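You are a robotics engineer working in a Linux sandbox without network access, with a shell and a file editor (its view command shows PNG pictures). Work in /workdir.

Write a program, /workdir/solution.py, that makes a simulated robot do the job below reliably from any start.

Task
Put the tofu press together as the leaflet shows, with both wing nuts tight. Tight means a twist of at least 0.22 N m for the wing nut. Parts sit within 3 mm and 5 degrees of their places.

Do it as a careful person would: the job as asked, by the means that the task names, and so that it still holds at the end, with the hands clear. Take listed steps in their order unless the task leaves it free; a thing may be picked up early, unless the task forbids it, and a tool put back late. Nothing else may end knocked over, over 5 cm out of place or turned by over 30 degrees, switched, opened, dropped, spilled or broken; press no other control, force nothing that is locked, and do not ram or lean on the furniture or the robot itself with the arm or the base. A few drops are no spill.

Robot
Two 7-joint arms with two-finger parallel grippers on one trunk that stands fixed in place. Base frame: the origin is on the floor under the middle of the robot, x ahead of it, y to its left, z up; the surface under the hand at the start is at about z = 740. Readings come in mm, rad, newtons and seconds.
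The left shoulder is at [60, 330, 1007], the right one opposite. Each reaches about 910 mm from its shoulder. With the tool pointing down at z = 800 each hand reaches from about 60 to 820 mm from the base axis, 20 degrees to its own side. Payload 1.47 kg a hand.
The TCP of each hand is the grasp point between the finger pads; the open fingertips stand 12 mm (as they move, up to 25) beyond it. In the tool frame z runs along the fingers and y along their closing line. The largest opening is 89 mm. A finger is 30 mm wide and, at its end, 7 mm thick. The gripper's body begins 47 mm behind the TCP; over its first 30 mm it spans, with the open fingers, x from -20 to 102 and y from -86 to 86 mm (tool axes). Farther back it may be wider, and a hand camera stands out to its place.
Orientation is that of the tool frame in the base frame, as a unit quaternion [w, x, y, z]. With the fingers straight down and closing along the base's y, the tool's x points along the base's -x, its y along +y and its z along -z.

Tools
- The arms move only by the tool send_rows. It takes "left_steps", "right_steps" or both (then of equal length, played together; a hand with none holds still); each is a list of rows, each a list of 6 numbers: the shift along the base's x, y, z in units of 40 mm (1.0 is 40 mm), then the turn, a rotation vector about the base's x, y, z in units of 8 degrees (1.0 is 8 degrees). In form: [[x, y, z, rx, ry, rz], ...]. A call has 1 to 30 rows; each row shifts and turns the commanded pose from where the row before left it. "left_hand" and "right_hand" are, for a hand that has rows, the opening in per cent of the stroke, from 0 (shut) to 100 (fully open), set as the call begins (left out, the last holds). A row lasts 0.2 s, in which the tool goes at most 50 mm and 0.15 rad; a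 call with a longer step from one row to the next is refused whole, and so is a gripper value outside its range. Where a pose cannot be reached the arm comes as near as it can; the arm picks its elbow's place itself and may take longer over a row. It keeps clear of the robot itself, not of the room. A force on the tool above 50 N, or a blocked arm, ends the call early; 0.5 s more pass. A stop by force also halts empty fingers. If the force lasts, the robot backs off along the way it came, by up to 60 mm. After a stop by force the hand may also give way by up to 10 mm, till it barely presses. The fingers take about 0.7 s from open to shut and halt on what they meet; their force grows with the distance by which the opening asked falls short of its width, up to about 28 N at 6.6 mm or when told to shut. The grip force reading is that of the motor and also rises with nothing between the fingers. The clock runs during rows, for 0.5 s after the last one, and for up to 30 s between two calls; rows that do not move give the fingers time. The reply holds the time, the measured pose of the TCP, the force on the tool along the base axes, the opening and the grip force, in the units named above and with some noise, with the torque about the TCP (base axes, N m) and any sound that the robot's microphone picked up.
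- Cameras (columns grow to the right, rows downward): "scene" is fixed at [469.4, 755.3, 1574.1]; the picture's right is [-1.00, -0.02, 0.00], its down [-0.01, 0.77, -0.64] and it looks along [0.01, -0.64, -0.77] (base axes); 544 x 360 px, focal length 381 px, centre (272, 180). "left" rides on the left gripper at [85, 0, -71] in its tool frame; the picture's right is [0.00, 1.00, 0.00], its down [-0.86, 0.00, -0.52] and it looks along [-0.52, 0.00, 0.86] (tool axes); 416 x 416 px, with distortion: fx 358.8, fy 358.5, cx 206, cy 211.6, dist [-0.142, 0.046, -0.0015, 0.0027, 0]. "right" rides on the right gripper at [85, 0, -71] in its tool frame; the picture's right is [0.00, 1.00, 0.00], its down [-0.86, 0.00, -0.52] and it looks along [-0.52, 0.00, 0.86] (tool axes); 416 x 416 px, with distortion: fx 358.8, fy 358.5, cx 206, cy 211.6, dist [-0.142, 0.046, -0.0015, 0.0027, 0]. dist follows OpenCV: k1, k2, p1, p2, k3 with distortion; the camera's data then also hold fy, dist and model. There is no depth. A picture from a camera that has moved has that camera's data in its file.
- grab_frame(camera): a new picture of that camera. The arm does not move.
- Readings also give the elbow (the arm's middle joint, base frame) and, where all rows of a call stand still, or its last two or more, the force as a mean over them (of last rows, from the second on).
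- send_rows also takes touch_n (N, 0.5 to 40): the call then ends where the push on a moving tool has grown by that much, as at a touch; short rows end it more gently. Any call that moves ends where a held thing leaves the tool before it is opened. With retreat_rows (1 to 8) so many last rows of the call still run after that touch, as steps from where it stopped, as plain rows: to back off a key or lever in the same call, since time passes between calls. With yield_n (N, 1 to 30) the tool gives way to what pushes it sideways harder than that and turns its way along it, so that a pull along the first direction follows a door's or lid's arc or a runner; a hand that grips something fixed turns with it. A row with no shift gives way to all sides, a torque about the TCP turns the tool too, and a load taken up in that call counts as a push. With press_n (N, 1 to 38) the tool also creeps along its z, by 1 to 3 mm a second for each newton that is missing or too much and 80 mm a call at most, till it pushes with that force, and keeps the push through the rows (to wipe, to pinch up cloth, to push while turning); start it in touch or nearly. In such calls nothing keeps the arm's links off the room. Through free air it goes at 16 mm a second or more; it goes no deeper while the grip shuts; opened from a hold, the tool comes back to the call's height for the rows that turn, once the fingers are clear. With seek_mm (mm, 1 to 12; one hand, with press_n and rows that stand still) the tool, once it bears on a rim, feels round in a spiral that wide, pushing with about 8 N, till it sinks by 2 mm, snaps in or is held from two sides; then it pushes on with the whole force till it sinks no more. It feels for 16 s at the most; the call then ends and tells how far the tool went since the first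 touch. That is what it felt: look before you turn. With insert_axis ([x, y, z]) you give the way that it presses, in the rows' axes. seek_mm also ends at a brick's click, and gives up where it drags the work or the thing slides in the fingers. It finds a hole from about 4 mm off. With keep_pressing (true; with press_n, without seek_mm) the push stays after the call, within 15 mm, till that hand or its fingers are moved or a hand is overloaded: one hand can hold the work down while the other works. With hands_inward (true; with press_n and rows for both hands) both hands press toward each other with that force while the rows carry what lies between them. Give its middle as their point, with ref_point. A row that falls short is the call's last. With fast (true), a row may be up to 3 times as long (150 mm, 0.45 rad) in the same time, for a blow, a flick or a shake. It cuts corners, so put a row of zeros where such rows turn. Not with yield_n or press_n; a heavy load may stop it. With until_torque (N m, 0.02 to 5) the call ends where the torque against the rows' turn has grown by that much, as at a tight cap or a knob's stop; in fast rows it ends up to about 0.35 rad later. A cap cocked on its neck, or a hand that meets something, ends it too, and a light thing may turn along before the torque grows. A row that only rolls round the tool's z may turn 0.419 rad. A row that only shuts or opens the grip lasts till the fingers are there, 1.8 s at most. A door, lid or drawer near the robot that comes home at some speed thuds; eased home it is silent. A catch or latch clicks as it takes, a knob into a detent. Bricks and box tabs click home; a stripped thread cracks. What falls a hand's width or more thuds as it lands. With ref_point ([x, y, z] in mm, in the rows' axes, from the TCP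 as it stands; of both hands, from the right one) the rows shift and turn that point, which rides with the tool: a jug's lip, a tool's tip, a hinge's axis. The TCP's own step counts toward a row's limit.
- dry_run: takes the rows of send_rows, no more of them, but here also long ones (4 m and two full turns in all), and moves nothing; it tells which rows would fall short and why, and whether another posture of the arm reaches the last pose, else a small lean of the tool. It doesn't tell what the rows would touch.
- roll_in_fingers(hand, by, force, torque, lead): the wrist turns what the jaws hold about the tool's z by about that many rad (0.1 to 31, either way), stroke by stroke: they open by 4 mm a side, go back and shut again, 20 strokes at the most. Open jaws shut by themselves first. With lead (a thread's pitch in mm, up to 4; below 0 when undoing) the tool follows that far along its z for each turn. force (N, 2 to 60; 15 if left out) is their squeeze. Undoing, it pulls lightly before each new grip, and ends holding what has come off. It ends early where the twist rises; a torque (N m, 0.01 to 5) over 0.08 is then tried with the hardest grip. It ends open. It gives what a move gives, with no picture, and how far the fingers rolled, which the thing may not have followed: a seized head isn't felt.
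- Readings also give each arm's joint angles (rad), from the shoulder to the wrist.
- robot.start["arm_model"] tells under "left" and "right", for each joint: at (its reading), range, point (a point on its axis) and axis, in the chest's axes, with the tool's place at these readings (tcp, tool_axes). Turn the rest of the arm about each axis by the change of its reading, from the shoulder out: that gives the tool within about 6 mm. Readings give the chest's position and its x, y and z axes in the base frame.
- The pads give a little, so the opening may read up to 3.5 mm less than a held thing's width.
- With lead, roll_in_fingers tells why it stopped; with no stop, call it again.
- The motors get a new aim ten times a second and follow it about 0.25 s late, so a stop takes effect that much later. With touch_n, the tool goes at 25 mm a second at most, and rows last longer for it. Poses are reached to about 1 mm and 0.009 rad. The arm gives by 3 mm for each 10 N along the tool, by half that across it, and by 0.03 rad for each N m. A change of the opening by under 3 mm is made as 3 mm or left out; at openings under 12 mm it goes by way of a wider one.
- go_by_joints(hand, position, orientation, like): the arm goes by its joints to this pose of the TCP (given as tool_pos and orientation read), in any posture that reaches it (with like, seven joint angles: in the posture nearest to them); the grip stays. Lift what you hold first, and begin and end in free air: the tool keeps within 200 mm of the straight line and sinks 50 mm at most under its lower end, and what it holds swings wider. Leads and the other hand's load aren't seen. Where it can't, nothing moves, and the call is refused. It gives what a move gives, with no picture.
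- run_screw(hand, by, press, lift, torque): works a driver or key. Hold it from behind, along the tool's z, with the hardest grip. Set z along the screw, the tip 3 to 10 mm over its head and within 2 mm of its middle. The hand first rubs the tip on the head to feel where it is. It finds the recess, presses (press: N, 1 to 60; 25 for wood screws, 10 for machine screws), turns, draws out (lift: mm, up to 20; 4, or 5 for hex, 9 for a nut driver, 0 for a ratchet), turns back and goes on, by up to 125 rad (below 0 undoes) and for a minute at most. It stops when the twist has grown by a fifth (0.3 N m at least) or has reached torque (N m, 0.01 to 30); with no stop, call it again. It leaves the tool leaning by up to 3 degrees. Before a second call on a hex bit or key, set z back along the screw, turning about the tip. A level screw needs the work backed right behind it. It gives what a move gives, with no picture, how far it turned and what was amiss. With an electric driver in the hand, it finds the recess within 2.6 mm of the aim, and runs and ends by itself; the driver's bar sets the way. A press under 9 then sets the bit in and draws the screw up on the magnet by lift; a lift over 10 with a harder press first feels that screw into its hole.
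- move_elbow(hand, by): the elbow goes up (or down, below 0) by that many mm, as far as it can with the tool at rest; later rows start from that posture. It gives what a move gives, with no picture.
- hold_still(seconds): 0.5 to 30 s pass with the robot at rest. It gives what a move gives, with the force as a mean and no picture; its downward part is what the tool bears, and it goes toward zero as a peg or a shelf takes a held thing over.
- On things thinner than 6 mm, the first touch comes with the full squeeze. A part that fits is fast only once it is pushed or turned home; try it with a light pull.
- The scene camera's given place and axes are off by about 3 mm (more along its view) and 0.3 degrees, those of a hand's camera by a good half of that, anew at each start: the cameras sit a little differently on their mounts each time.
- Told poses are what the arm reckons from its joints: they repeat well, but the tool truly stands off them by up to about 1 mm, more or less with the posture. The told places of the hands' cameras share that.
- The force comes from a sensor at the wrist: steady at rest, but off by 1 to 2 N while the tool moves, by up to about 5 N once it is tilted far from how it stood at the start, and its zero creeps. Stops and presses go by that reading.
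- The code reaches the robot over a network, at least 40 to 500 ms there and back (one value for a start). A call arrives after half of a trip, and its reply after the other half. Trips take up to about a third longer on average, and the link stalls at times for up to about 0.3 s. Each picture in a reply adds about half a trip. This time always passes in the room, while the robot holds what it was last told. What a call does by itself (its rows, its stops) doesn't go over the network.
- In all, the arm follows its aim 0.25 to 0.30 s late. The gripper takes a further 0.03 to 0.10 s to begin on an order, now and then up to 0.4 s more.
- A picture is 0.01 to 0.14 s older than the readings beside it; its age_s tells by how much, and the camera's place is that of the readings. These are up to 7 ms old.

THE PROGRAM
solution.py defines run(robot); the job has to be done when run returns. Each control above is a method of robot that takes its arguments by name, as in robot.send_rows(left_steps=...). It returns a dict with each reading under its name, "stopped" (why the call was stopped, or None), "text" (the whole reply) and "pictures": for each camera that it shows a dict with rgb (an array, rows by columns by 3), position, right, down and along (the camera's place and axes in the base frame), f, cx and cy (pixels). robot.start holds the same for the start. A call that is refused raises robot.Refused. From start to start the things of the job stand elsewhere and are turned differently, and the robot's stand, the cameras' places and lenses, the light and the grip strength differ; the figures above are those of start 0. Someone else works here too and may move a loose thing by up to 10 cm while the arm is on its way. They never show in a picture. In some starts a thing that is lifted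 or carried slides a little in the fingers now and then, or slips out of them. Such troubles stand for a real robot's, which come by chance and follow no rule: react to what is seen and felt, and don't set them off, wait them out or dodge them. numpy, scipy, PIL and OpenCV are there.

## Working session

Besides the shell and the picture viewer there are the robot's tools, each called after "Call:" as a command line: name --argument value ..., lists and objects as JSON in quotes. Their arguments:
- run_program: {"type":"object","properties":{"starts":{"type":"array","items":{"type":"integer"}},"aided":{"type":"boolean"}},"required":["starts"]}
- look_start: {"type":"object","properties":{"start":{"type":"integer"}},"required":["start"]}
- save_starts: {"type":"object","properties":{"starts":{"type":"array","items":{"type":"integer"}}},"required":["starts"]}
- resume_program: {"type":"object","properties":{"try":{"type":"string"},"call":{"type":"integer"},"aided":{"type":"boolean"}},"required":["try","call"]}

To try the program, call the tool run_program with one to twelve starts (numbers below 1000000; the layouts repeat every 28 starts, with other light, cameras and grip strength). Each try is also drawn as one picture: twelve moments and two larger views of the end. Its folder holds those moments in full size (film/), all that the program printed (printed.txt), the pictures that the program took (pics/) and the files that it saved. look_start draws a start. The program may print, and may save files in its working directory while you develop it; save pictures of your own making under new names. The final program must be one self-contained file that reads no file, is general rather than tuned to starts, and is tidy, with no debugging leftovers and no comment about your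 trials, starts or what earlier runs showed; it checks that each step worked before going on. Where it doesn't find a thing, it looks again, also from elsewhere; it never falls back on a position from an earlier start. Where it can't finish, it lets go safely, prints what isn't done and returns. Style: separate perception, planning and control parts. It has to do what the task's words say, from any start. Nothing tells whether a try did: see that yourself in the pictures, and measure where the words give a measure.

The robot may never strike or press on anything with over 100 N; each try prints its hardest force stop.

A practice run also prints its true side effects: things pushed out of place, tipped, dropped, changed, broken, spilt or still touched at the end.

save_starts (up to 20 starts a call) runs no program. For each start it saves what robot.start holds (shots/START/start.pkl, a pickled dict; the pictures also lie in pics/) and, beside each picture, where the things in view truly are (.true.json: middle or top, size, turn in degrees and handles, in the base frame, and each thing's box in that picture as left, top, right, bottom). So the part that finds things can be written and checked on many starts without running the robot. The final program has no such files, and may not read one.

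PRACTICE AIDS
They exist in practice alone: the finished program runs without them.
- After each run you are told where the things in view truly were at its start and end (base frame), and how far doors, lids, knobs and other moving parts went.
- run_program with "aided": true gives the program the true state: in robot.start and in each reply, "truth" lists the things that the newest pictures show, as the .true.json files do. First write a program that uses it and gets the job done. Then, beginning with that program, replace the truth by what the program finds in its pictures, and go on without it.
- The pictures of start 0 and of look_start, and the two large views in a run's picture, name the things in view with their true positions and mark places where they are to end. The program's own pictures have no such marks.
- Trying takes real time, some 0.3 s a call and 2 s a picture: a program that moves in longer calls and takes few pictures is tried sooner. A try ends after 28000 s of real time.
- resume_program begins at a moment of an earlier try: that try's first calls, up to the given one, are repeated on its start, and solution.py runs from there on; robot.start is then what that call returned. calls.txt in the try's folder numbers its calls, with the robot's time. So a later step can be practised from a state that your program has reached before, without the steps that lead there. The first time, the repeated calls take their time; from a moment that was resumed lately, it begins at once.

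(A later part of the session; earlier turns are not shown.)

```bash
cd /workdir && cat src/n_grasp.py devhooks.py
```

```text
class Grip:
    """A way to pinch a part: the tool's pose in the part's frame, at first and once the pads have squared it."""

    def __init__(self, hold, width, cost, skew=0, seats=True, firm=True):
        self.hold, self.width, self.cost, self.skew, self.seats, self.firm = hold, width, cost, skew, seats, firm
        pivot = pose((fingertip(width) - 10) * Z)
        self.first = hold @ pivot @ pose(R=turn(X, skew)) @ inv(pivot) if skew else hold


def pinches(axis, width, points, depths, sides=(0,), tilts=range(0, 360, 15), skews=(0,), cost=0.0, seats=True):
    """Grips that close along an axis on a point, which lies some depth up the pads and aside of their middle."""
    grips, ahead = [], -Z if abs(axis[2]) < 0.5 else Y
    for tilt, y in itertools.product(tilts, (axis, -axis)):
        z = turn(axis, tilt) @ ahead
        R = np.array([np.cross(y, z), y, z]).T
        for (point, extra), depth, side, skew in itertools.product(points.items(), depths, sides, skews):
            hold = pose(point - R @ [side, 0, fingertip(width) - depth], R)
            total = cost + extra + 3 * depths.index(depth) + 0.5 * abs(side) + (8 + 1.5 * abs(skew)) * bool(skew)
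            grips.append(Grip(hold, width, total, skew, seats))
    return grips


def both_ways(costs):
    """Points along a part's x, to either side of its middle, with their costs."""
    return {(k * x, y, z): cost for (x, y, z), cost in costs.items() for k in (-1, 1)}


def bar_grips():
    points = both_ways({(55, 0, 0): 0, (25, 0, 0): 2, (75, 0, 0): 4, (92, 0, 0): 8})
    grips = pinches(Y, 30, points, (6, 3), (0, 7, -7), skews=(0, 5, -5, 10, -10))
    for grip in grips:
        sees_a_hole = abs(apply(grip.hold, [85, 0, -71])[0]) > ROD_X + 5
        grip.cost += 0 if sees_a_hole else 25
    return grips + pinches(Z, 18, both_ways({(0, 8, 0): 0, (0, -8, 0): 0, (40, 8, 0): 3, (40, -8, 0): 3}), (6, 3),
                           cost=5, seats=False)


def wall_grips(points, depths, height):
    upright = pinches(Y, 10, both_ways(points), depths, skews=(0, 4, -4, 8, -8))
    return upright + pinches(Z, height, both_ways({(0, 0, 0): 0, (39, 0, 0): 2}), (3.5,), (0, 8, -8), cost=5, seats=False)


MIDDLE = {(0, 0, 0): 0}
GRIPS = {
    PLATE: pinches(Y, 58, both_ways({(0, 0, 0): 0, (25, 0, 0): 4}), (3, 2), (0, 8, -8, 12, -12)),
    LONG_WALL: wall_grips({(0, 0, 22): 0, (39, 0, 22): 4}, (15, 9), 68),
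    SHORT_WALL: wall_grips({(0, 0, 18): 0, (8, 0, 18): 2, (14, 0, 18): 4}, (11, 7, 3), 52),
    LID: pinches(Y, 20, {(0, 0, 27): 0}, (9, 5), (0, 7, -7)) + pinches(X, 35, {(0, 0, 27): 3}, (9, 5), (0, 7, -7))
    + pinches(Y, 58, {(0, 0, -31): 8}, (4,), seats=False) + pinches(X, 66, {(0, 0, -31): 8}, (4,), seats=False),
    BAR: bar_grips(),
    WASHER: [grip for yaw in range(0, 180, 15)
             for grip in pinches(turn(Z, yaw) @ X, 24.5, MIDDLE, (3, 5, 2), (0, 5, -5, 9, -9), range(0, 360, 18))]
    + pinches(Z, 8, MIDDLE, (-2, -5), (0, 6, -6, 10, -10), cost=5, seats=False),
    NUT: pinches(Y, 15.5, {(0, 0, -5): 0}, (4,), tilts=(0,))
    + pinches(X, 42, {(0, 0, 6): 0}, (5, 4, 3), (0, 3, -3, 6, -6, 9, -9), range(0, 360, 10), seats=False)
    + pinches(Y, 15.5, {(0, 0, -5): 6}, (5, 3), (0, 6, -6), seats=False)
    + pinches(Z, 22, {(0, 0, 0): 10}, (5, 3), (0, 4, -4), seats=False),
}
SELF_RIGHTING = {NUT: 24, WASHER: 45, BAR: 40, LID: 18, PLATE: 20}   # the lean from which a part falls into place
STAND_OFF = 55.0
BY_THE_WINGS = pose((fingertip(42) - 2) * Z, turn(Z, 90) @ DOWN)   # the tool in the frame of a nut that it turns


def rough_grips(part):
    """Pinches from above on whatever a small part offers as it lies; it may turn in them."""
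    if not part.kind.small:
        return []
    grips, points = [], apply(part.pose, part.kind.shape.edge)
    for yaw, pitch, side, depth in itertools.product(range(0, 360, 15), (0, 20, -20), (0, 6, -6, 11, -11),
                                                     (8, 5, 2, -2)):
        frame = pose(part.pose[:3, 3], yawed(yaw, pitch)) @ pose([side, 0, depth])
        local = apply(inv(frame), points)
        local = local[(np.abs(local[:, 0]) < 13) & (local[:, 2] < -1.5)]
        if len(local) > 0.15 * len(points):
            low, high = local[:, 1].min(), local[:, 1].max()
            ends = [local[np.abs(local[:, 1] - y) < 0.7][:, ::2] for y in (low, high)]
            askew = np.degrees(np.arctan2(np.linalg.norm(ends[0][:, None] - ends[1], axis=2).min(), high - low))
            margin = min(np.minimum(15 - np.abs(end[:, 0]), -end[:, 1]).max() for end in ends)
            tool = frame @ pose([0, (low + high) / 2, -fingertip(high - low)])
            cost = 10 + 0.4 * askew + 3 * max(0, 5 - margin) + 0.3 * abs(side) + 0.5 * (8 - depth)
            grips.append(Grip(inv(part.pose) @ tool, 2 * np.ceil((high - low) / 2), cost, seats=False, firm=False))
    return grips


class Plan:
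    """Which arm takes a part how, where it lets go of it, and from how far above it comes there."""

    def __init__(self, cost, arm, grip, opening, goal=None, rise=None):
        self.cost, self.arm, self.grip, self.opening, self.goal, self.rise = cost, arm, grip, opening, goal, rise
        self.seat = None


def lean_cost(tools):
    lean = np.degrees(np.arccos(np.clip(-tools[..., 2, 2], -1, 1)))
    return np.where(lean < 68, 0.14 * lean + 0.3 * np.maximum(lean - 40, 0), np.inf)


def tightness(obstacles, tools, widths, moves):
    """The cost of little room for the hand at tool poses and after some moves; below it 2 mm less will do."""
    room = np.zeros(len(tools))
    for width in np.unique(widths):
        i = np.flatnonzero(widths == width)
        room[i] = 8.0
        for move in moves:
            i = i[room[i] >= 2.4]
            if len(i):
                room[i] = np.minimum(room[i], obstacles.clearance(hand_shape(width), pose(2 * Z) @ move(tools[i]), 8.0))
    return np.where(room >= 2.4, 1.2 * (8 - room), np.inf)


def drawn_back(*distances):
    return [lambda tools, d=d: backed(tools, d) for d in distances]


def lifted(*heights):
    return [lambda tools, h=h: pose(h * Z) @ tools for h in heights]


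def cheapest(costs, count):
    order = np.argsort(costs)[:count]
    return order[np.isfinite(costs[order])]


def pick_plans(part, grips, arms, obstacles):
    """The ways in which the arms can take a part as it lies, the best first."""
    tools = part.pose @ np.array([grip.first for grip in grips])
    costs = np.array([grip.cost for grip in grips]) + lean_cost(tools)
    costs[~np.any([arm.kinematics.may_reach(tools) for arm in arms], 0)] = np.inf
    order = cheapest(costs, 3000)
    grips, tools, costs = [grips[i] for i in order], tools[order], costs[order]
    widths, itself = np.array([grip.width for grip in grips]), Solids([(part.kind.shape, part.pose)])
    best, openings = np.full(len(grips), np.inf), widths.copy()
    for spare, extra in ((14, 0), (8, 3)):
        wide = np.minimum(widths + spare, STROKE)
        cost = extra + tightness(obstacles[None], tools, wide, drawn_back(0, 15, 35, STAND_OFF))
        cost += tightness(itself, pose(-2 * Z) @ tools, wide, drawn_back(0)) * 0.01
        openings, best = np.where(cost < best, wide, openings), np.minimum(cost, best)
    costs = costs + best + 0.01 * tightness(obstacles[None], tools, widths + 1, drawn_back(0) + lifted(12))
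    plans = []
    for arm in arms:
        order = cheapest(np.where(arm.kinematics.may_reach(tools), costs, np.inf), 700)
        if len(order):
            ends = backed(tools[order], STAND_OFF)
            effort = np.max([strain(arm.kinematics, T, obstacles[arm])
                             for T in (tools[order], ends, pose(20 * Z) @ tools[order])], 0)
            effort[obstacles[arm].clearance(body_shape(), ends, 5.0) < 4] = np.inf
            plans += [Plan(costs[i] + e + part.blame(arm, grips[i]), arm, grips[i], openings[i])
                      for i, e in zip(order, effort) if np.isfinite(e)]
    return sorted(plans, key=lambda plan: plan.cost)


def best_plan(picks, goals_of, obstacles, rises):
    """The cheapest pick together with a goal, from goals_of(grip), at which the hand can let go."""
    best, pairs = None, []
    for n, pick in enumerate(picks):
        if best is None or pick.cost < best.cost:
            pairs += [(pick, goal, extra) for goal, extra in goals_of(pick.grip)]
        if len(pairs) < 300 and n + 1 < len(picks):
            continue
        for arm in dict.fromkeys(pick.arm for pick, _, _ in pairs):
            mine = [pair for pair in pairs if pair[0].arm is arm]
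            tools = np.array([goal @ pick.grip.hold for pick, goal, _ in mine])
            costs = np.array([pick.cost + extra for pick, _, extra in mine]) + lean_cost(tools)
            widths = np.array([pick.grip.width + 10 for pick, _, _ in mine])
            i = np.flatnonzero((costs < (best.cost if best else np.inf)) & arm.kinematics.may_reach(tools))
            room = tightness(obstacles[arm], tools[i], widths[i], drawn_back(0, 20, 45) + lifted(10, 25, rises[0]))
            i, room = i[np.isfinite(room)], room[np.isfinite(room)]
            if len(i):
                low, *high = (strain(arm.kinematics, pose(h * Z) @ tools[i], obstacles[arm]) for h in (0, *rises))
                totals = costs[i] + room + np.maximum(low, high) + 5 * np.arange(len(rises))[:, None]
                level, k = np.unravel_index(np.argmin(totals), totals.shape)
                if totals[level, k] < (best.cost if best else np.inf):
                    pick, goal, _ = mine[i[k]]
                    best = Plan(totals[level, k], arm, pick.grip, pick.opening, goal, rises[level])
        pairs = []
    return best


def plan_seating(scene, part, arms, obstacles):
    """How to take a part and put it straight on a free seat; a washer may slide down the last bit by itself."""
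    kind, seats = part.kind, scene.free_seats(part.kind)
    goals = [(raised(scene.base @ seat.pose, above) @ pose(R=turn(Z, yaw) @ S), above * (kind is WASHER))
             for seat in seats for yaw in (range(0, 360, 20) if kind.small else (0,))
             for S in kind.symmetry[::2 if kind.small else 1] for above in {WASHER: (0, 7), NUT: (7,)}.get(kind, (0,))]
    picks = pick_plans(part, [grip for grip in GRIPS[kind] if grip.seats], arms, obstacles)
    plan = best_plan(picks, lambda grip: [(T, cost) for T, cost in goals if T[2] @ grip.hold[:, 2] < -0.37], obstacles,
                     (seats[0].entry + 45, seats[0].entry + 22))
    if plan:
        plan.seat = min(seats, key=lambda seat: gap(scene.base @ seat.pose, plan.goal)[0])
        plan.goal = pose((scene.base @ plan.seat.pose)[:3, 3], plan.goal[:3, :3])
        if kind is NUT:
            roll = plan.arm.kinematics.solve([plan.goal @ plan.grip.hold])[0][0, 6]
            plan.goal = plan.goal @ pose(R=expm((1.7 - roll) * Z))
    return plan


def plan_turning(nut, arms, obstacles):
    """The arm that turns a nut best, and its pose on the wings with room for a long stroke."""
    tools, options = np.array([nut @ pose(R=turn(Z, yaw)) @ BY_THE_WINGS for yaw in (0, 180)]), []
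    for arm in arms:
        rolls = arm.kinematics.solve(tools)[0][:, 6]
        k = np.argmin(np.abs((rolls - 0.7 + np.pi) % (2 * np.pi) - np.pi))
        halfway = tools[k] @ pose(R=expm(rolls[k] * Z))
        options.append((strain(arm.kinematics, [halfway, backed(halfway, 25)], obstacles).max(), arm, tools[k]))
    cost, arm, tool = min(options, key=lambda option: option[0])
    if not np.isfinite(cost):
        raise Trouble("no hand can reach the wing nut")
    return arm, tool


def free_places(scene, part, arms):
    """Level poses on the mat where a part has room round it and is handy for its seat, each with a cost."""
    kind, obstacles = part.kind, Solids(scene.things([part]) + scene.walls)
    seat = (scene.base @ scene.free_seats(kind)[0].pose)[:2, 3]
    shoulder = min((arm.kinematics.shoulder[:2] for arm in arms), key=lambda at: np.linalg.norm(at - seat))
    grid = itertools.product(np.arange(-390, 391, 30), np.arange(-135, 136, 15))
    spots = apply(scene.mat, [(x, y, -kind.corners[:, 2].min()) for x, y in grid])
    poses = np.array([pose(p, turn(Z, yaw)) for p in spots for yaw in ((0,) if kind.small else range(0, 180, 30))])
    reach = np.abs(kind.corners).max(0)
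    if kind.small:
        reach[:2] = kind.radius
    footprint = Shape().box(-reach, reach)
    corners = (inv(scene.mat) @ poses)[:, :2] @ np.c_[footprint.corners()[0], np.ones(8)].T
    poses = poses[(np.abs(corners).max(2) < np.subtract(MAT_HALF, 25 if kind.small else 0)).all(1)]
    room = obstacles.clearance(footprint, poses, 70.0)
    costs = np.where(room < 12, np.inf, 0.45 * (70 - room)) + 0.05 * np.maximum(np.abs(poses[:, 0, 3] - 490) - 70, 0)
    costs += 0.01 * np.linalg.norm(poses[:, :3, 3] - part.pose[:3, 3], axis=1)
    costs += 0.2 * np.maximum(np.linalg.norm(poses[:, :2, 3] - shoulder, axis=1) - 600, 0)
    best = best_apart(poses[:, :3, 3], poses[:, :3, :3], -costs, 70, 20, 6 if kind.small else 12)
    turns = range(0, 360, 30) if kind.small else (0, 180)
    return [(poses[i] @ pose(R=turn(Z, yaw)), costs[i]) for i in best if np.isfinite(costs[i]) for yaw in turns]


@functools.lru_cache(None)
def hand_corners(width):
    return np.vstack([hand_shape(width + spare).corners().reshape(-1, 3) for spare in (0, 10)])


def lowest_pose(kind, grip, attitude):
    """A part in this attitude over a free place, as low as it and the hand can go; and how far it then falls."""
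    rest = -(kind.corners @ attitude[2]).min()
    height = max(rest, 1.0 - apply(pose(R=attitude) @ grip.hold, hand_corners(grip.width))[:, 2].min())
    return pose((height + kind.corners[:, 2].min()) * Z, attitude), height - rest


def upright_attitudes(part, grip):
    """Attitudes from which a part falls upright, leaning so as to bring the hand more above it; with costs."""
    for S in part.kind.symmetry[::2]:
        fingers = S @ grip.hold[:3, 2]
        for lean in np.linspace(0, SELF_RIGHTING.get(part.kind, 0), 4):
            if lean == 0 or lean < angle(fingers, -Z):
                yield turn(np.cross(fingers, -Z) + 1e-9 * X, lean) @ S, 0.25 * lean


def lying_attitudes(part, grip):
    """A part's attitude levelled on its nearest side, and as it is; with costs."""
    R = part.pose[:3, :3]
    up = R[:, np.argmax(np.abs(R[2]))]
    options = [(swing(up * np.sign(up[2]), Z) @ R, 0), (R, 6)]
    return [(turn(Z, -heading(A)) @ A, cost) for A, cost in options[not grip.firm:]]


def resting_goals(scene, part, attitudes, arms):
    """A function that gives for a grip the poses, with costs, in which it can set a part down in the open."""
    places = free_places(scene, part, arms)

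    @functools.lru_cache(None)
    def goals_of(grip):
        options = []
        for attitude, cost in attitudes(part, grip):
            T, fall = lowest_pose(part.kind, grip, attitude)
            lean = lean_cost(T @ grip.hold)
            if fall < 5 and np.isfinite(lean):
                options.append((cost + 2 * fall + lean, cost + 2 * fall, T))
        if not options:
            return []
        _, cost, T = min(options, key=lambda option: option[0])
        return [(place @ T, cost + extra) for place, extra in places]

    return goals_of


def plan_setting_down(scene, part, grips, attitudes, arms, obstacles):
    """How to take a part with one of these grips and set it down in the open in one of these attitudes."""
    goals_of = resting_goals(scene, part, attitudes, arms)
    grips = [grip for grip in grips if np.isfinite(lean_cost(part.pose @ grip.first)) and goals_of(grip)]
    return best_plan(pick_plans(part, grips, arms, obstacles)[:120], goals_of, obstacles, (40,)) if grips else None


def plan_putting_back(scene, arm, obstacles):
    """Where an arm can set down what it holds."""
    part, grip = arm.held, Grip(inv(arm.in_hand), round(arm.held_width), 0)
    for attitudes in (upright_attitudes, lying_attitudes):
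        plan = best_plan([Plan(0, arm, grip, None)], resting_goals(scene, part, attitudes, [arm]), {arm: obstacles}, (40,))
        if plan:
            return plan
    raise Trouble(f"there is no place for the {part.kind.name}")


def plan_next(scene, kind, arms, obstacles_without):
    """The next part of a kind to take, and where to: to its seat, else to stand upright, else into the open."""
    obstacles = {part: obstacles_without(part) for part in scene.loose(kind)}

    def options(planner, parts):
        return [(plan, part) for part in parts for plan in [planner(part, arms, obstacles[part])] if plan]

    def setting_down(grips_of, attitudes):
        return lambda part, *rest: plan_setting_down(scene, part, grips_of(part), attitudes, *rest)

    found = options(functools.partial(plan_seating, scene), obstacles)
    if all(plan.cost > 50 for plan, _ in found):
        askew = [part for part in obstacles if not found or abs(part.pose[2, 2]) < 0.97]
        found += options(setting_down(lambda part: GRIPS[kind], upright_attitudes), askew)
    found = found or options(setting_down(lambda part: GRIPS[kind] + rough_grips(part), lying_attitudes), obstacles)
    if not found:
        raise Trouble(f"there is no way to take the {kind.name}")
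    return min(found, key=lambda option: option[0].cost + 15 * (option[0].seat is None))


import pickle, time, os
np.set_printoptions(precision=2, suppress=True, linewidth=200)
RD = np.r_[1, 1, 1, [180 / np.pi] * 3]
_S = dict(n=0, t=0.0, k=0, last=None)
RESUMED = None
def _fmt(x):
    if isinstance(x, (float, np.floating)): return ('%.2f' if abs(x) < 1 else '%.1f') % x
    if isinstance(x, np.ndarray): return '[' + ' '.join('%.1f' % v for v in x.ravel()) + ']'
    if isinstance(x, (list, tuple)): return '(' + ' '.join(map(_fmt, x)) + ')'
    return str(x)
def trace(*a):
    with open('trace.txt', 'a') as f:
        print('%d' % _S['n'], *map(_fmt, a), file=f)
_KINDS = {k.name: k for k in (BASE, PLATE, LONG_WALL, SHORT_WALL, LID, BAR, WASHER, NUT)}
def checkpoint(job):
    sc = job.scene
    if sc.mat is None: return
    box = lambda L: [(s.frames, s.halves, T) for s, T in L]
    st = dict(n=_S['n'], start=_S['start'], table_z=sc.table_z, base=sc.base, mat=sc.mat, racks=box(sc.racks), walls=box(sc.walls),
              parts=[(p.kind.name, p.pose, SEATS.index(p.seat) if p.seat else None, p.on_base, p.inspected) for p in sc.parts],
              lens=[(a.lens.error, a.lens.mat_colour) for a in job.mover.arms])
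    with open('states.pkl', 'ab') as f: pickle.dump(st, f)
def load_state(job, st):
    def shapes(L):
        out = []
        for fr, h, T in L:
            s = Shape(); s.frames, s.halves = fr, h; out.append((s, T))
        return out
    sc = job.scene; sc.table_z, sc.base, sc.mat, sc.racks, sc.walls, sc.unexplored = st['table_z'], st['base'], st['mat'], shapes(st['racks']), shapes(st['walls']), []
    for k, T, i, ob, ins in st['parts']:
        p = Part(_KINDS[k], T); p.seat, p.on_base, p.inspected = None if i is None else SEATS[i], ob, ins; sc.parts.append(p)
    for a, (e, c) in zip(job.mover.arms, st['lens']): a.lens.error, a.lens.mat_colour = e, c
def restore(job):
    s = dict(job.mover.link.robot.start); s.pop('truth', None)
    s['pictures'] = {k: dict(s['pictures'][k], rgb=np.zeros((416, 416, 0), np.uint8)) for k in ('left', 'right')}
    _S['start'] = s
    if RESUMED:
        load_state(job, RESUMED); job.mover.link.readings = dict(job.mover.link.robot.now); _S['n'] = RESUMED['n']
def record(link, control, arguments, reply):
    _S['n'] += 1; _S['t'] = reply.get('time', _S['t'])
    if reply.get('stopped') and 'as much as was asked' not in reply['stopped']:
        trace('   STOP', reply['stopped'][:200])
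    for line in reply.get('text', '').split('\n'):
        if 'sound' in line or 'heard' in line or 'microphone' in line:
            trace('   SOUND', line[:200])
    if control != 'grab_frame':
        with open('log.pkl', 'ab') as f:
            pickle.dump((_S['n'], control, arguments, {k: v for k, v in reply.items() if k not in ('pictures',)}), f)
    else:
        side = arguments['camera']; p = dict(reply['pictures'][side]); p['rgb'] = cv2.imencode('.png', p['rgb'])[1]
        with open('pictures.pkl', 'ab') as f:
            pickle.dump((_S['n'], side, p, {k: v for k, v in link.readings.items() if k not in ('pictures', 'text', 'arm_model', 'truth')}, reply.get('truth')), f)
def sketch(tag, views, placed):
    ims = []
    for v in views:
        im = cv2.resize(v.image[..., ::-1].astype(np.uint8), None, fx=2, fy=2, interpolation=cv2.INTER_CUBIC)
        for i, (sh, T) in enumerate(placed):
            m = EdgeMatch(sh, T, v, Solids(placed[:i] + placed[i + 1:]), 1.5)
            for u, s in zip(v.project(apply(T, m.local)), m.support):
                cv2.circle(im, tuple(((u + .5) * 2 - .5).round().astype(int)), 1, ((0, 255, 0) if i else (255, 255, 0)) if s > .5 else (0, 0, 255), -1)
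        ims.append(im)
    cv2.imwrite('k%04d_%s.jpg' % (_S['n'], tag), np.hstack(ims), [1, 80])
    with open('fits.pkl', 'ab') as f:
        names = {id(k.shape): k.name for k in (BASE, PLATE, LONG_WALL, SHORT_WALL, LID, BAR, WASHER, NUT)}
        pickle.dump((_S['n'], tag, [v.lens.error for v in views], [(names[id(s)], T) for s, T in placed]), f)
```

```bash
cd /workdir && ls runs/ | tail -8; ls runs/012_start1 | head -80; cut -c1-170 runs/012_start1/trace.txt | grep -v found | head -90
```

```text
009_start48
009_start49
009_start52
009_start55
010_start12
011_start12
012_start1
012_start3
calls.txt
film
film.png
fits.pkl
k0032_confirm.jpg
k0039_align.jpg
k0041_align.jpg
k0050_seated.jpg
k0053_confirm.jpg
k0060_align.jpg
k0062_align.jpg
k0099_seated.jpg
k0102_confirm.jpg
k0108_align.jpg
k0111_align.jpg
k0141_seated.jpg
k0144_confirm.jpg
k0151_align.jpg
k0153_align.jpg
k0160_seated.jpg
k0164_confirm.jpg
k0182_confirm.jpg
k0200_confirm.jpg
k0208_align.jpg
k0210_align.jpg
k0221_seated.jpg
k0225_confirm.jpg
k0328_confirm.jpg
k0349_confirm.jpg
k0368_confirm.jpg
k0389_confirm.jpg
k0410_confirm.jpg
k0430_confirm.jpg
k0449_confirm.jpg
k0461_confirm.jpg
log.pkl
pics
pictures.pkl
printed.txt
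solution.py
states.pkl
trace.txt
3 base ([449.3 149.6 774.7] 0.93 0.85 769)
29 bases [450.4 148.9 776.3] [449.0 149.3 775.9] ([-0.8 0.0 -0.9 -0.1 -0.0 0.1] [-1.3 0.5 0.6 -0.2 0.1 -0.0])
29 drain plate SEAT left cost 9.0 [404.4 444.5 764.9] tilt 0.62 lean 0.62 0.04 w 58 skew 0 firm True to [449.7 149.1 780.1] 0.04
32    confirm [-0.2 -0.3 0.6 0.0 -0.5 0.0] q 0.91 p 0.94 n 140
34    at part [-0.5 0.3 -0.2 0.0 0.2 0.1] False
35    gripped 58.1 58 (-0.20 0.10 0.20)
39    held q 0.52 103 [-0.1 0.6 0.1 -0.1 -0.0 0.2] slid 0.77 [-0.2 1.2 0.4 -0.3 0.1 0.0]
39    press q 0.69 64 [-0.9 -0.3 0.1 -0.0 -0.0 0.0]
41    held q 0.80 109 [-0.3 -0.3 -0.1 0.0 -0.1 -0.2] slid 0.81 [-0.3 -0.3 -0.1 0.1 -0.1 -0.2]
41    press q 0.76 80 [0.2 0.0 0.1 0.0 0.0 -0.0]
47    left 0.66 [0.1 -0.1 -0.7 -0.0 0.2 -0.2]
50    press q 0.85 162 [0.0 0.1 -0.0 -0.0 -0.0 0.0]
50    seated? q 0.90 140 [-0.3 0.5 0.2 0.1 0.0 -0.0]
50 long wall SEAT left cost 0.02 [494.4 444.4 788.0] tilt 0.05 lean 0.05 0.02 w 10 skew 0 firm True to [414.1 149.0 802.2] 0.02
53    confirm [-0.2 -0.2 0.2 0.1 -0.0 0.0] q 0.90 p 0.93 n 164
55    at part [-0.6 0.9 0.4 -0.1 -0.3 0.1] False
56    gripped 9.9 10 (0.00 0.10 0.10)
60    held q 0.57 81 [-0.1 0.4 -0.0 0.3 -0.2 0.6] slid 0.71 [-0.4 0.6 -0.7 0.5 -0.7 0.3]
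60    press q 0.84 120 [-0.2 -0.0 0.1 0.1 -0.0 -0.0]
62    held q 0.71 96 [0.1 0.3 0.1 0.1 -0.2 -0.1] slid 0.71 [0.1 0.3 0.3 0.1 -0.1 -0.1]
62    press q 0.81 94 [-0.0 -0.1 -0.0 -0.0 0.0 -0.0]
64    left 8.2 [0.2 0.6 -8.2 -0.7 -0.2 0.2]
70    left 8.1 [0.5 0.2 -8.1 -0.2 -0.1 -0.2]
76    left 8.0 [-1.0 0.2 -8.0 -0.2 -0.1 -0.2]
82    left 7.9 [0.2 -0.3 -7.9 -0.2 0.0 0.3]
88    left 8.0 [-0.4 -0.5 -8.0 0.1 0.3 -0.2]
94    left 8.0 [-0.5 1.1 -8.0 -0.2 -0.2 -0.2]
95    STOP stopped in row 3 (left hand): it sank and bears again, or is held from two sides; the commanded pose is now the measured one
95    sought -0.44 [-1.2 -1.6 0.4 -1.3 -0.8 0.3] (-0.30 0.30 1.0)
99    press q 0.82 141 [0.2 0.2 -0.2 0.1 0.1 0.1]
99    seated? q 0.87 142 [0.8 0.1 0.5 -0.0 0.2 -0.1]
99 long wall SEAT left cost 0.75 [574.4 444.4 788.0] tilt 0.08 lean 0.08 0.09 w 10 skew 0 firm True to [484.0 149.0 802.0] 0.09
102    confirm [-0.3 -0.1 0.1 0.1 0.0 -0.0] q 0.89 p 0.92 n 164
104    at part [0.1 -0.4 0.5 -0.0 -0.3 0.0] False
105    gripped 9.9 10 (0.20 -0.10 0.30)
108    held q 0.41 79 [-0.1 0.2 0.0 0.1 0.1 0.4] slid 0.74 [-0.8 0.5 5.1 0.5 -0.9 0.4]
108    press q 0.80 34 [0.2 0.1 0.2 -0.1 -0.0 -0.0]
111    held q 0.69 87 [0.3 0.2 -0.0 0.1 -0.2 -0.0] slid 0.71 [-0.0 0.2 -0.4 0.2 -0.7 -0.1]
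111    press q 0.73 30 [-0.3 -0.2 0.2 0.0 0.0 -0.1]
113    left 15.3 [0.3 0.5 -15.3 -0.4 0.2 -0.1]
116    left 7.6 [-0.1 0.1 -7.6 -0.1 -0.3 -0.1]
122    left 7.8 [-1.0 0.5 -7.8 -0.4 0.2 -0.1]
126    left 7.8 [0.5 0.4 -7.8 0.1 -0.3 0.1]
130    left 7.7 [-0.2 -0.3 -7.7 -0.1 -0.3 0.1]
136    left 7.5 [-0.2 0.6 -7.5 -0.1 -0.3 0.1]
137    sought 3.2 [-0.3 0.7 -3.2 0.4 0.9 -0.6] (1.3 0.40 6.7)
141    press q 0.77 39 [0.0 0.2 -0.0 -0.0 -0.0 0.0]
141    seated? q 0.79 166 [-0.3 0.3 0.6 0.1 0.3 0.1]
141 short wall SEAT left cost 1.00 [425.2 -96.3 780.3] tilt 0.03 lean 0.03 0.04 w 10 skew 0 firm True to [448.9 149.1 810.4] 0.04
144    confirm [-1.3 0.3 -0.1 0.1 0.0 -0.1] q 0.87 p 0.85 n 119
146    at part [-0.6 0.2 -0.1 0.2 -0.3 0.1] False
147    gripped 9.9 10 (0.00 0.10 0.50)
151    held q 0.45 80 [0.0 0.3 0.0 0.2 0.0 0.0] slid 0.55 [-1.6 0.2 0.2 0.4 0.0 0.0]
151    press q 0.64 153 [0.1 0.3 -0.1 0.0 -0.0 0.2]
153    held q 0.72 81 [-0.4 0.1 -0.0 -0.0 -0.1 0.0] slid 0.72 [-0.5 0.1 0.1 -0.0 -0.1 0.0]
153    press q 0.57 121 [0.0 0.1 0.2 0.0 -0.0 -0.0]
157    left 2.9 [-0.2 -0.1 -2.9 -0.0 -0.3 -0.1]
160    press q 0.66 136 [-0.2 -0.1 -0.1 -0.1 -0.0 -0.0]
160    seated? q 0.85 119 [-0.1 -0.2 0.1 -0.4 1.1 0.4]
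160 short wall SEAT right cost 13.4 [500.2 -96.3 780.3] tilt 0.21 lean 29.9 30.1 w 10 skew 0 firm True to [448.8 71.5 810.6] 0.12
164    confirm [-0.1 1.4 -0.1 0.0 0.2 0.0] q 0.84 p 0.82 n 119
166    at part [-0.3 0.3 -0.2 0.0 0.1 -0.1] False
167    gripped 9.9 10 (-0.50 -0.10 0.50)
169    STOP stopped in row 10 (right hand): the held thing left the tool; the commanded pose is now the measured one
169    SOUND heard: thud
169 TROUBLE the right hand was stopped 165 mm and 117 degrees from its aim
178    review pressing lid [579.0 -243.0 791.0] q 0.77 p 0.93 n 314
178    review short wall [575.0 -96.0 780.0] q 0.86 p 0.88 n 491
178    review wing nut [355.0 -151.0 765.0] q 0.79 p 0.80 n 588
178    review wing nut [440.0 -185.0 762.0] q 0.67 p 0.50 n 591
178 short wall SEAT left cost 15.0 [575.5 -96.0 780.4] tilt 0.07 lean 30.0 30.1 w 10 skew 0 firm True to [448.8 71.5 810.6] 0.12
182    confirm [-1.6 0.1 -0.2 -0.0 0.1 -0.1] q 0.88 p 0.85 n 119
184    at part [-0.1 -0.9 0.4 -0.0 -0.3 0.0] False
185    gripped 9.9 10 (0.20 0.30 0.40)
187    STOP stopped in row 4 (left hand): the held thing left the tool; the commanded pose is now the measured one
187 TROUBLE the left hand was stopped 208 mm and 90 degrees from its aim
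195    review pressing lid [579.0 -243.0 791.0] q 0.77 p 0.93 n 549
195    review wing nut [355.0 -151.0 765.0] q 0.79 p 0.82 n 357
195    review wing nut [442.0 -186.0 762.0] q 0.76 p 0.82 n 424
195    review short wall [516.0 -99.0 787.0] q 0.91 p 0.91 n 616
196 short wall SEAT left cost 15.0 [573.1 -96.1 780.1] tilt 0.17 lean 30.0 30.1 w 10 skew 0 firm True to [448.8 71.5 810.6] 0.12
200    confirm [0.2 0.2 -0.0 -0.1 0.2 -0.0] q 0.86 p 0.84 n 119
202    at part [0.0 0.4 -0.0 0.0 0.2 0.2] False
203    gripped 9.9 10 (1.3 0.20 0.30)
208    held q 0.57 74 [0.3 -0.4 -0.1 -0.2 0.5 -0.1] slid 0.65 [1.1 -0.4 -1.4 -0.2 0.0 -0.0]
208    press q 0.47 25 [-0.9 0.2 0.0 0.0 0.1 0.1]
210    held q 0.56 72 [0.1 0.2 -0.1 0.1 -0.1 0.1] slid 0.71 [0.8 0.2 -1.2 0.1 -0.6 0.1]
210    press q 0.44 46 [-0.1 0.0 0.4 0.0 -0.0 -0.2]
216    left 6.7 [-0.7 -0.0 -6.7 0.0 -0.4 0.0]
217    sought 3.6 [-1.1 0.5 -3.6 0.3 0.2 1.1] (-0.50 -1.6 4.6)
```

```bash
cd /workdir && cut -c1-170 runs/012_start3/trace.txt | grep -v "found\|review" | head -70
```

```text
3 base ([551.7 -52.2 775.4] 0.93 0.78 778)
30 bases [550.5 -50.6 775.4] [548.8 -51.7 775.9] ([0.6 -2.2 -2.3 0.0 0.0 -0.1] [-1.7 0.5 -0.9 -0.1 0.0 0.1])
30 drain plate SEAT left cost 8.9 [504.6 243.5 765.1] tilt 0.14 lean 0.14 0.04 w 58 skew 0 firm True to [549.6 -51.1 779.6] 0.04
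33    confirm [-0.2 0.4 0.1 -0.3 -0.1 -0.0] q 0.86 p 0.95 n 140
35    at part [-0.2 0.2 -0.7 -0.1 -0.2 -0.1] False
36    gripped 58.0 58 (-0.10 0.00 0.30)
40    held q 0.79 109 [0.3 0.8 -0.3 -0.1 -0.2 0.1] slid 0.81 [0.3 0.8 -0.4 -0.1 -0.2 0.1]
40    press q 0.67 67 [-0.8 -0.5 0.2 -0.0 -0.0 -0.0]
42    held q 0.77 109 [0.3 0.0 -0.1 0.0 -0.1 -0.0] slid 0.77 [0.3 0.0 -0.1 0.0 -0.1 -0.0]
42    press q 0.77 86 [0.1 0.1 0.1 -0.0 0.0 -0.0]
48    left 0.02 [-0.6 0.4 -0.0 0.2 0.1 -0.0]
51    press q 0.83 166 [0.2 0.0 -0.1 -0.0 -0.0 -0.0]
51    seated? q 0.83 140 [-0.2 -0.5 0.2 -0.1 -0.0 0.1]
51 long wall SEAT left cost 2.2 [594.7 243.3 787.7] tilt 0.17 lean 0.17 0.05 w 10 skew 0 firm True to [514.1 -51.4 801.8] 0.05
55    confirm [-0.3 -0.1 0.1 -0.1 0.2 0.0] q 0.79 p 0.60 n 166
57    at part [-0.7 -0.1 -0.3 -0.3 0.0 0.1] False
58    gripped 9.9 10 (0.20 0.30 0.40)
63    held q 0.69 84 [0.8 0.4 0.1 0.1 -0.2 0.1] slid 0.72 [1.1 0.4 -0.2 0.2 -0.4 0.1]
63    press q 0.81 121 [0.0 -0.2 -0.1 0.1 -0.0 0.0]
65    held q 0.79 84 [0.4 0.2 0.0 -0.0 -0.4 0.0] slid 0.79 [0.3 0.2 -0.0 -0.1 -0.5 0.0]
65    press q 0.80 96 [-0.4 0.1 -0.1 -0.0 0.0 -0.0]
71    left 5.9 [0.2 0.8 -5.9 0.5 -0.1 -0.1]
72    sought 3.9 [-0.4 0.6 -3.9 0.0 0.1 -0.8] (-2.0 -1.4 8.3)
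77    held q 0.60 96 [-0.4 0.3 -0.1 0.2 0.5 0.0] slid 0.72 [0.2 0.3 -0.6 0.2 1.4 0.0]
77    press q 0.82 122 [0.1 -0.1 0.4 0.1 -0.0 0.1]
79    held q 0.77 85 [-0.2 -0.1 -0.0 -0.2 -0.0 0.0] slid 0.77 [-0.1 -0.1 -0.1 -0.2 0.0 0.0]
79    press q 0.78 97 [0.2 0.1 -0.2 -0.0 0.0 -0.0]
85    left 6.3 [-0.4 0.6 -6.3 0.4 0.2 0.1]
86    sought -0.35 [0.5 -1.0 0.4 -1.1 0.8 0.3] (1.6 1.5 5.8)
90    press q 0.76 147 [-0.6 0.3 -0.2 -0.0 0.0 -0.1]
90    seated? q 0.88 182 [-0.2 0.3 0.3 0.1 0.0 -0.0]
90 long wall SEAT left cost 3.5 [674.7 243.3 787.7] tilt 0.17 lean 0.17 0.02 w 10 skew 0 firm True to [583.3 -51.4 801.6] 0.02
94    confirm [-0.2 -0.3 0.1 -0.1 0.2 -0.1] q 0.79 p 0.59 n 166
97    at part [0.1 -0.3 -0.5 -0.2 -0.2 0.1] False
98    gripped 9.9 10 (0.30 0.00 0.20)
103    held q 0.55 84 [1.4 0.5 0.1 0.3 -0.2 0.3] slid 0.68 [1.8 0.5 -0.5 0.4 -0.9 0.2]
103    press q 0.79 39 [0.0 -0.2 0.3 0.0 -0.0 -0.0]
105    held q 0.61 86 [-0.1 -0.0 0.1 -0.2 0.1 -0.1] slid 0.64 [0.0 0.0 0.5 -0.3 0.3 -0.1]
105    press q 0.73 30 [0.3 -0.1 0.1 -0.0 -0.0 0.0]
107    left 15.1 [0.5 0.4 -15.1 -0.0 -0.0 -0.1]
113    left 4.3 [-0.4 -0.5 -4.3 0.5 -0.0 0.1]
114    sought 4.1 [-0.2 -0.3 -4.1 0.2 0.0 0.8] (-2.5 -1.0 6.9)
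119    held q 0.65 84 [-0.4 0.1 -0.1 -0.0 0.7 -0.2] slid 0.71 [0.0 0.1 -0.3 -0.0 1.3 -0.1]
119    press q 0.78 38 [-0.3 0.2 0.1 0.0 -0.0 -0.0]
121    held q 0.64 84 [0.3 0.1 -0.1 -0.0 0.3 0.1] slid 0.65 [0.6 0.1 -0.2 -0.1 0.7 0.1]
121    press q 0.71 28 [-0.1 0.1 -0.0 0.0 -0.0 0.0]
127    left 4.2 [-0.3 0.8 -4.2 0.5 0.0 -0.1]
128    sought 3.7 [3.5 1.0 -3.7 0.2 1.2 -2.0] (6.8 0.40 6.1)
133    held q 0.55 94 [-0.2 0.3 -0.1 0.2 0.5 0.1] slid 0.76 [0.3 0.2 -0.8 0.2 1.6 0.1]
133    press q 0.25 41 [1.3 0.3 -0.1 0.0 0.0 1.4]
133 TROUBLE the press is not where it was
152    press q 0.23 620 [-0.9 0.4 -0.1 -0.0 0.1 1.4]
154 base
157 base
160 base
163 base
165 base
165 TROUBLE the base is nowhere to be seen
171    press q 0.25 552 [1.6 0.5 0.0 0.0 0.0 1.7]
173 base
176 base
179 base
182 base
184 base
184 TROUBLE the base is nowhere to be seen
190    press q 0.25 554 [1.9 0.5 0.1 -0.0 0.0 1.7]
192 base
195 base
198 base
201 base
```

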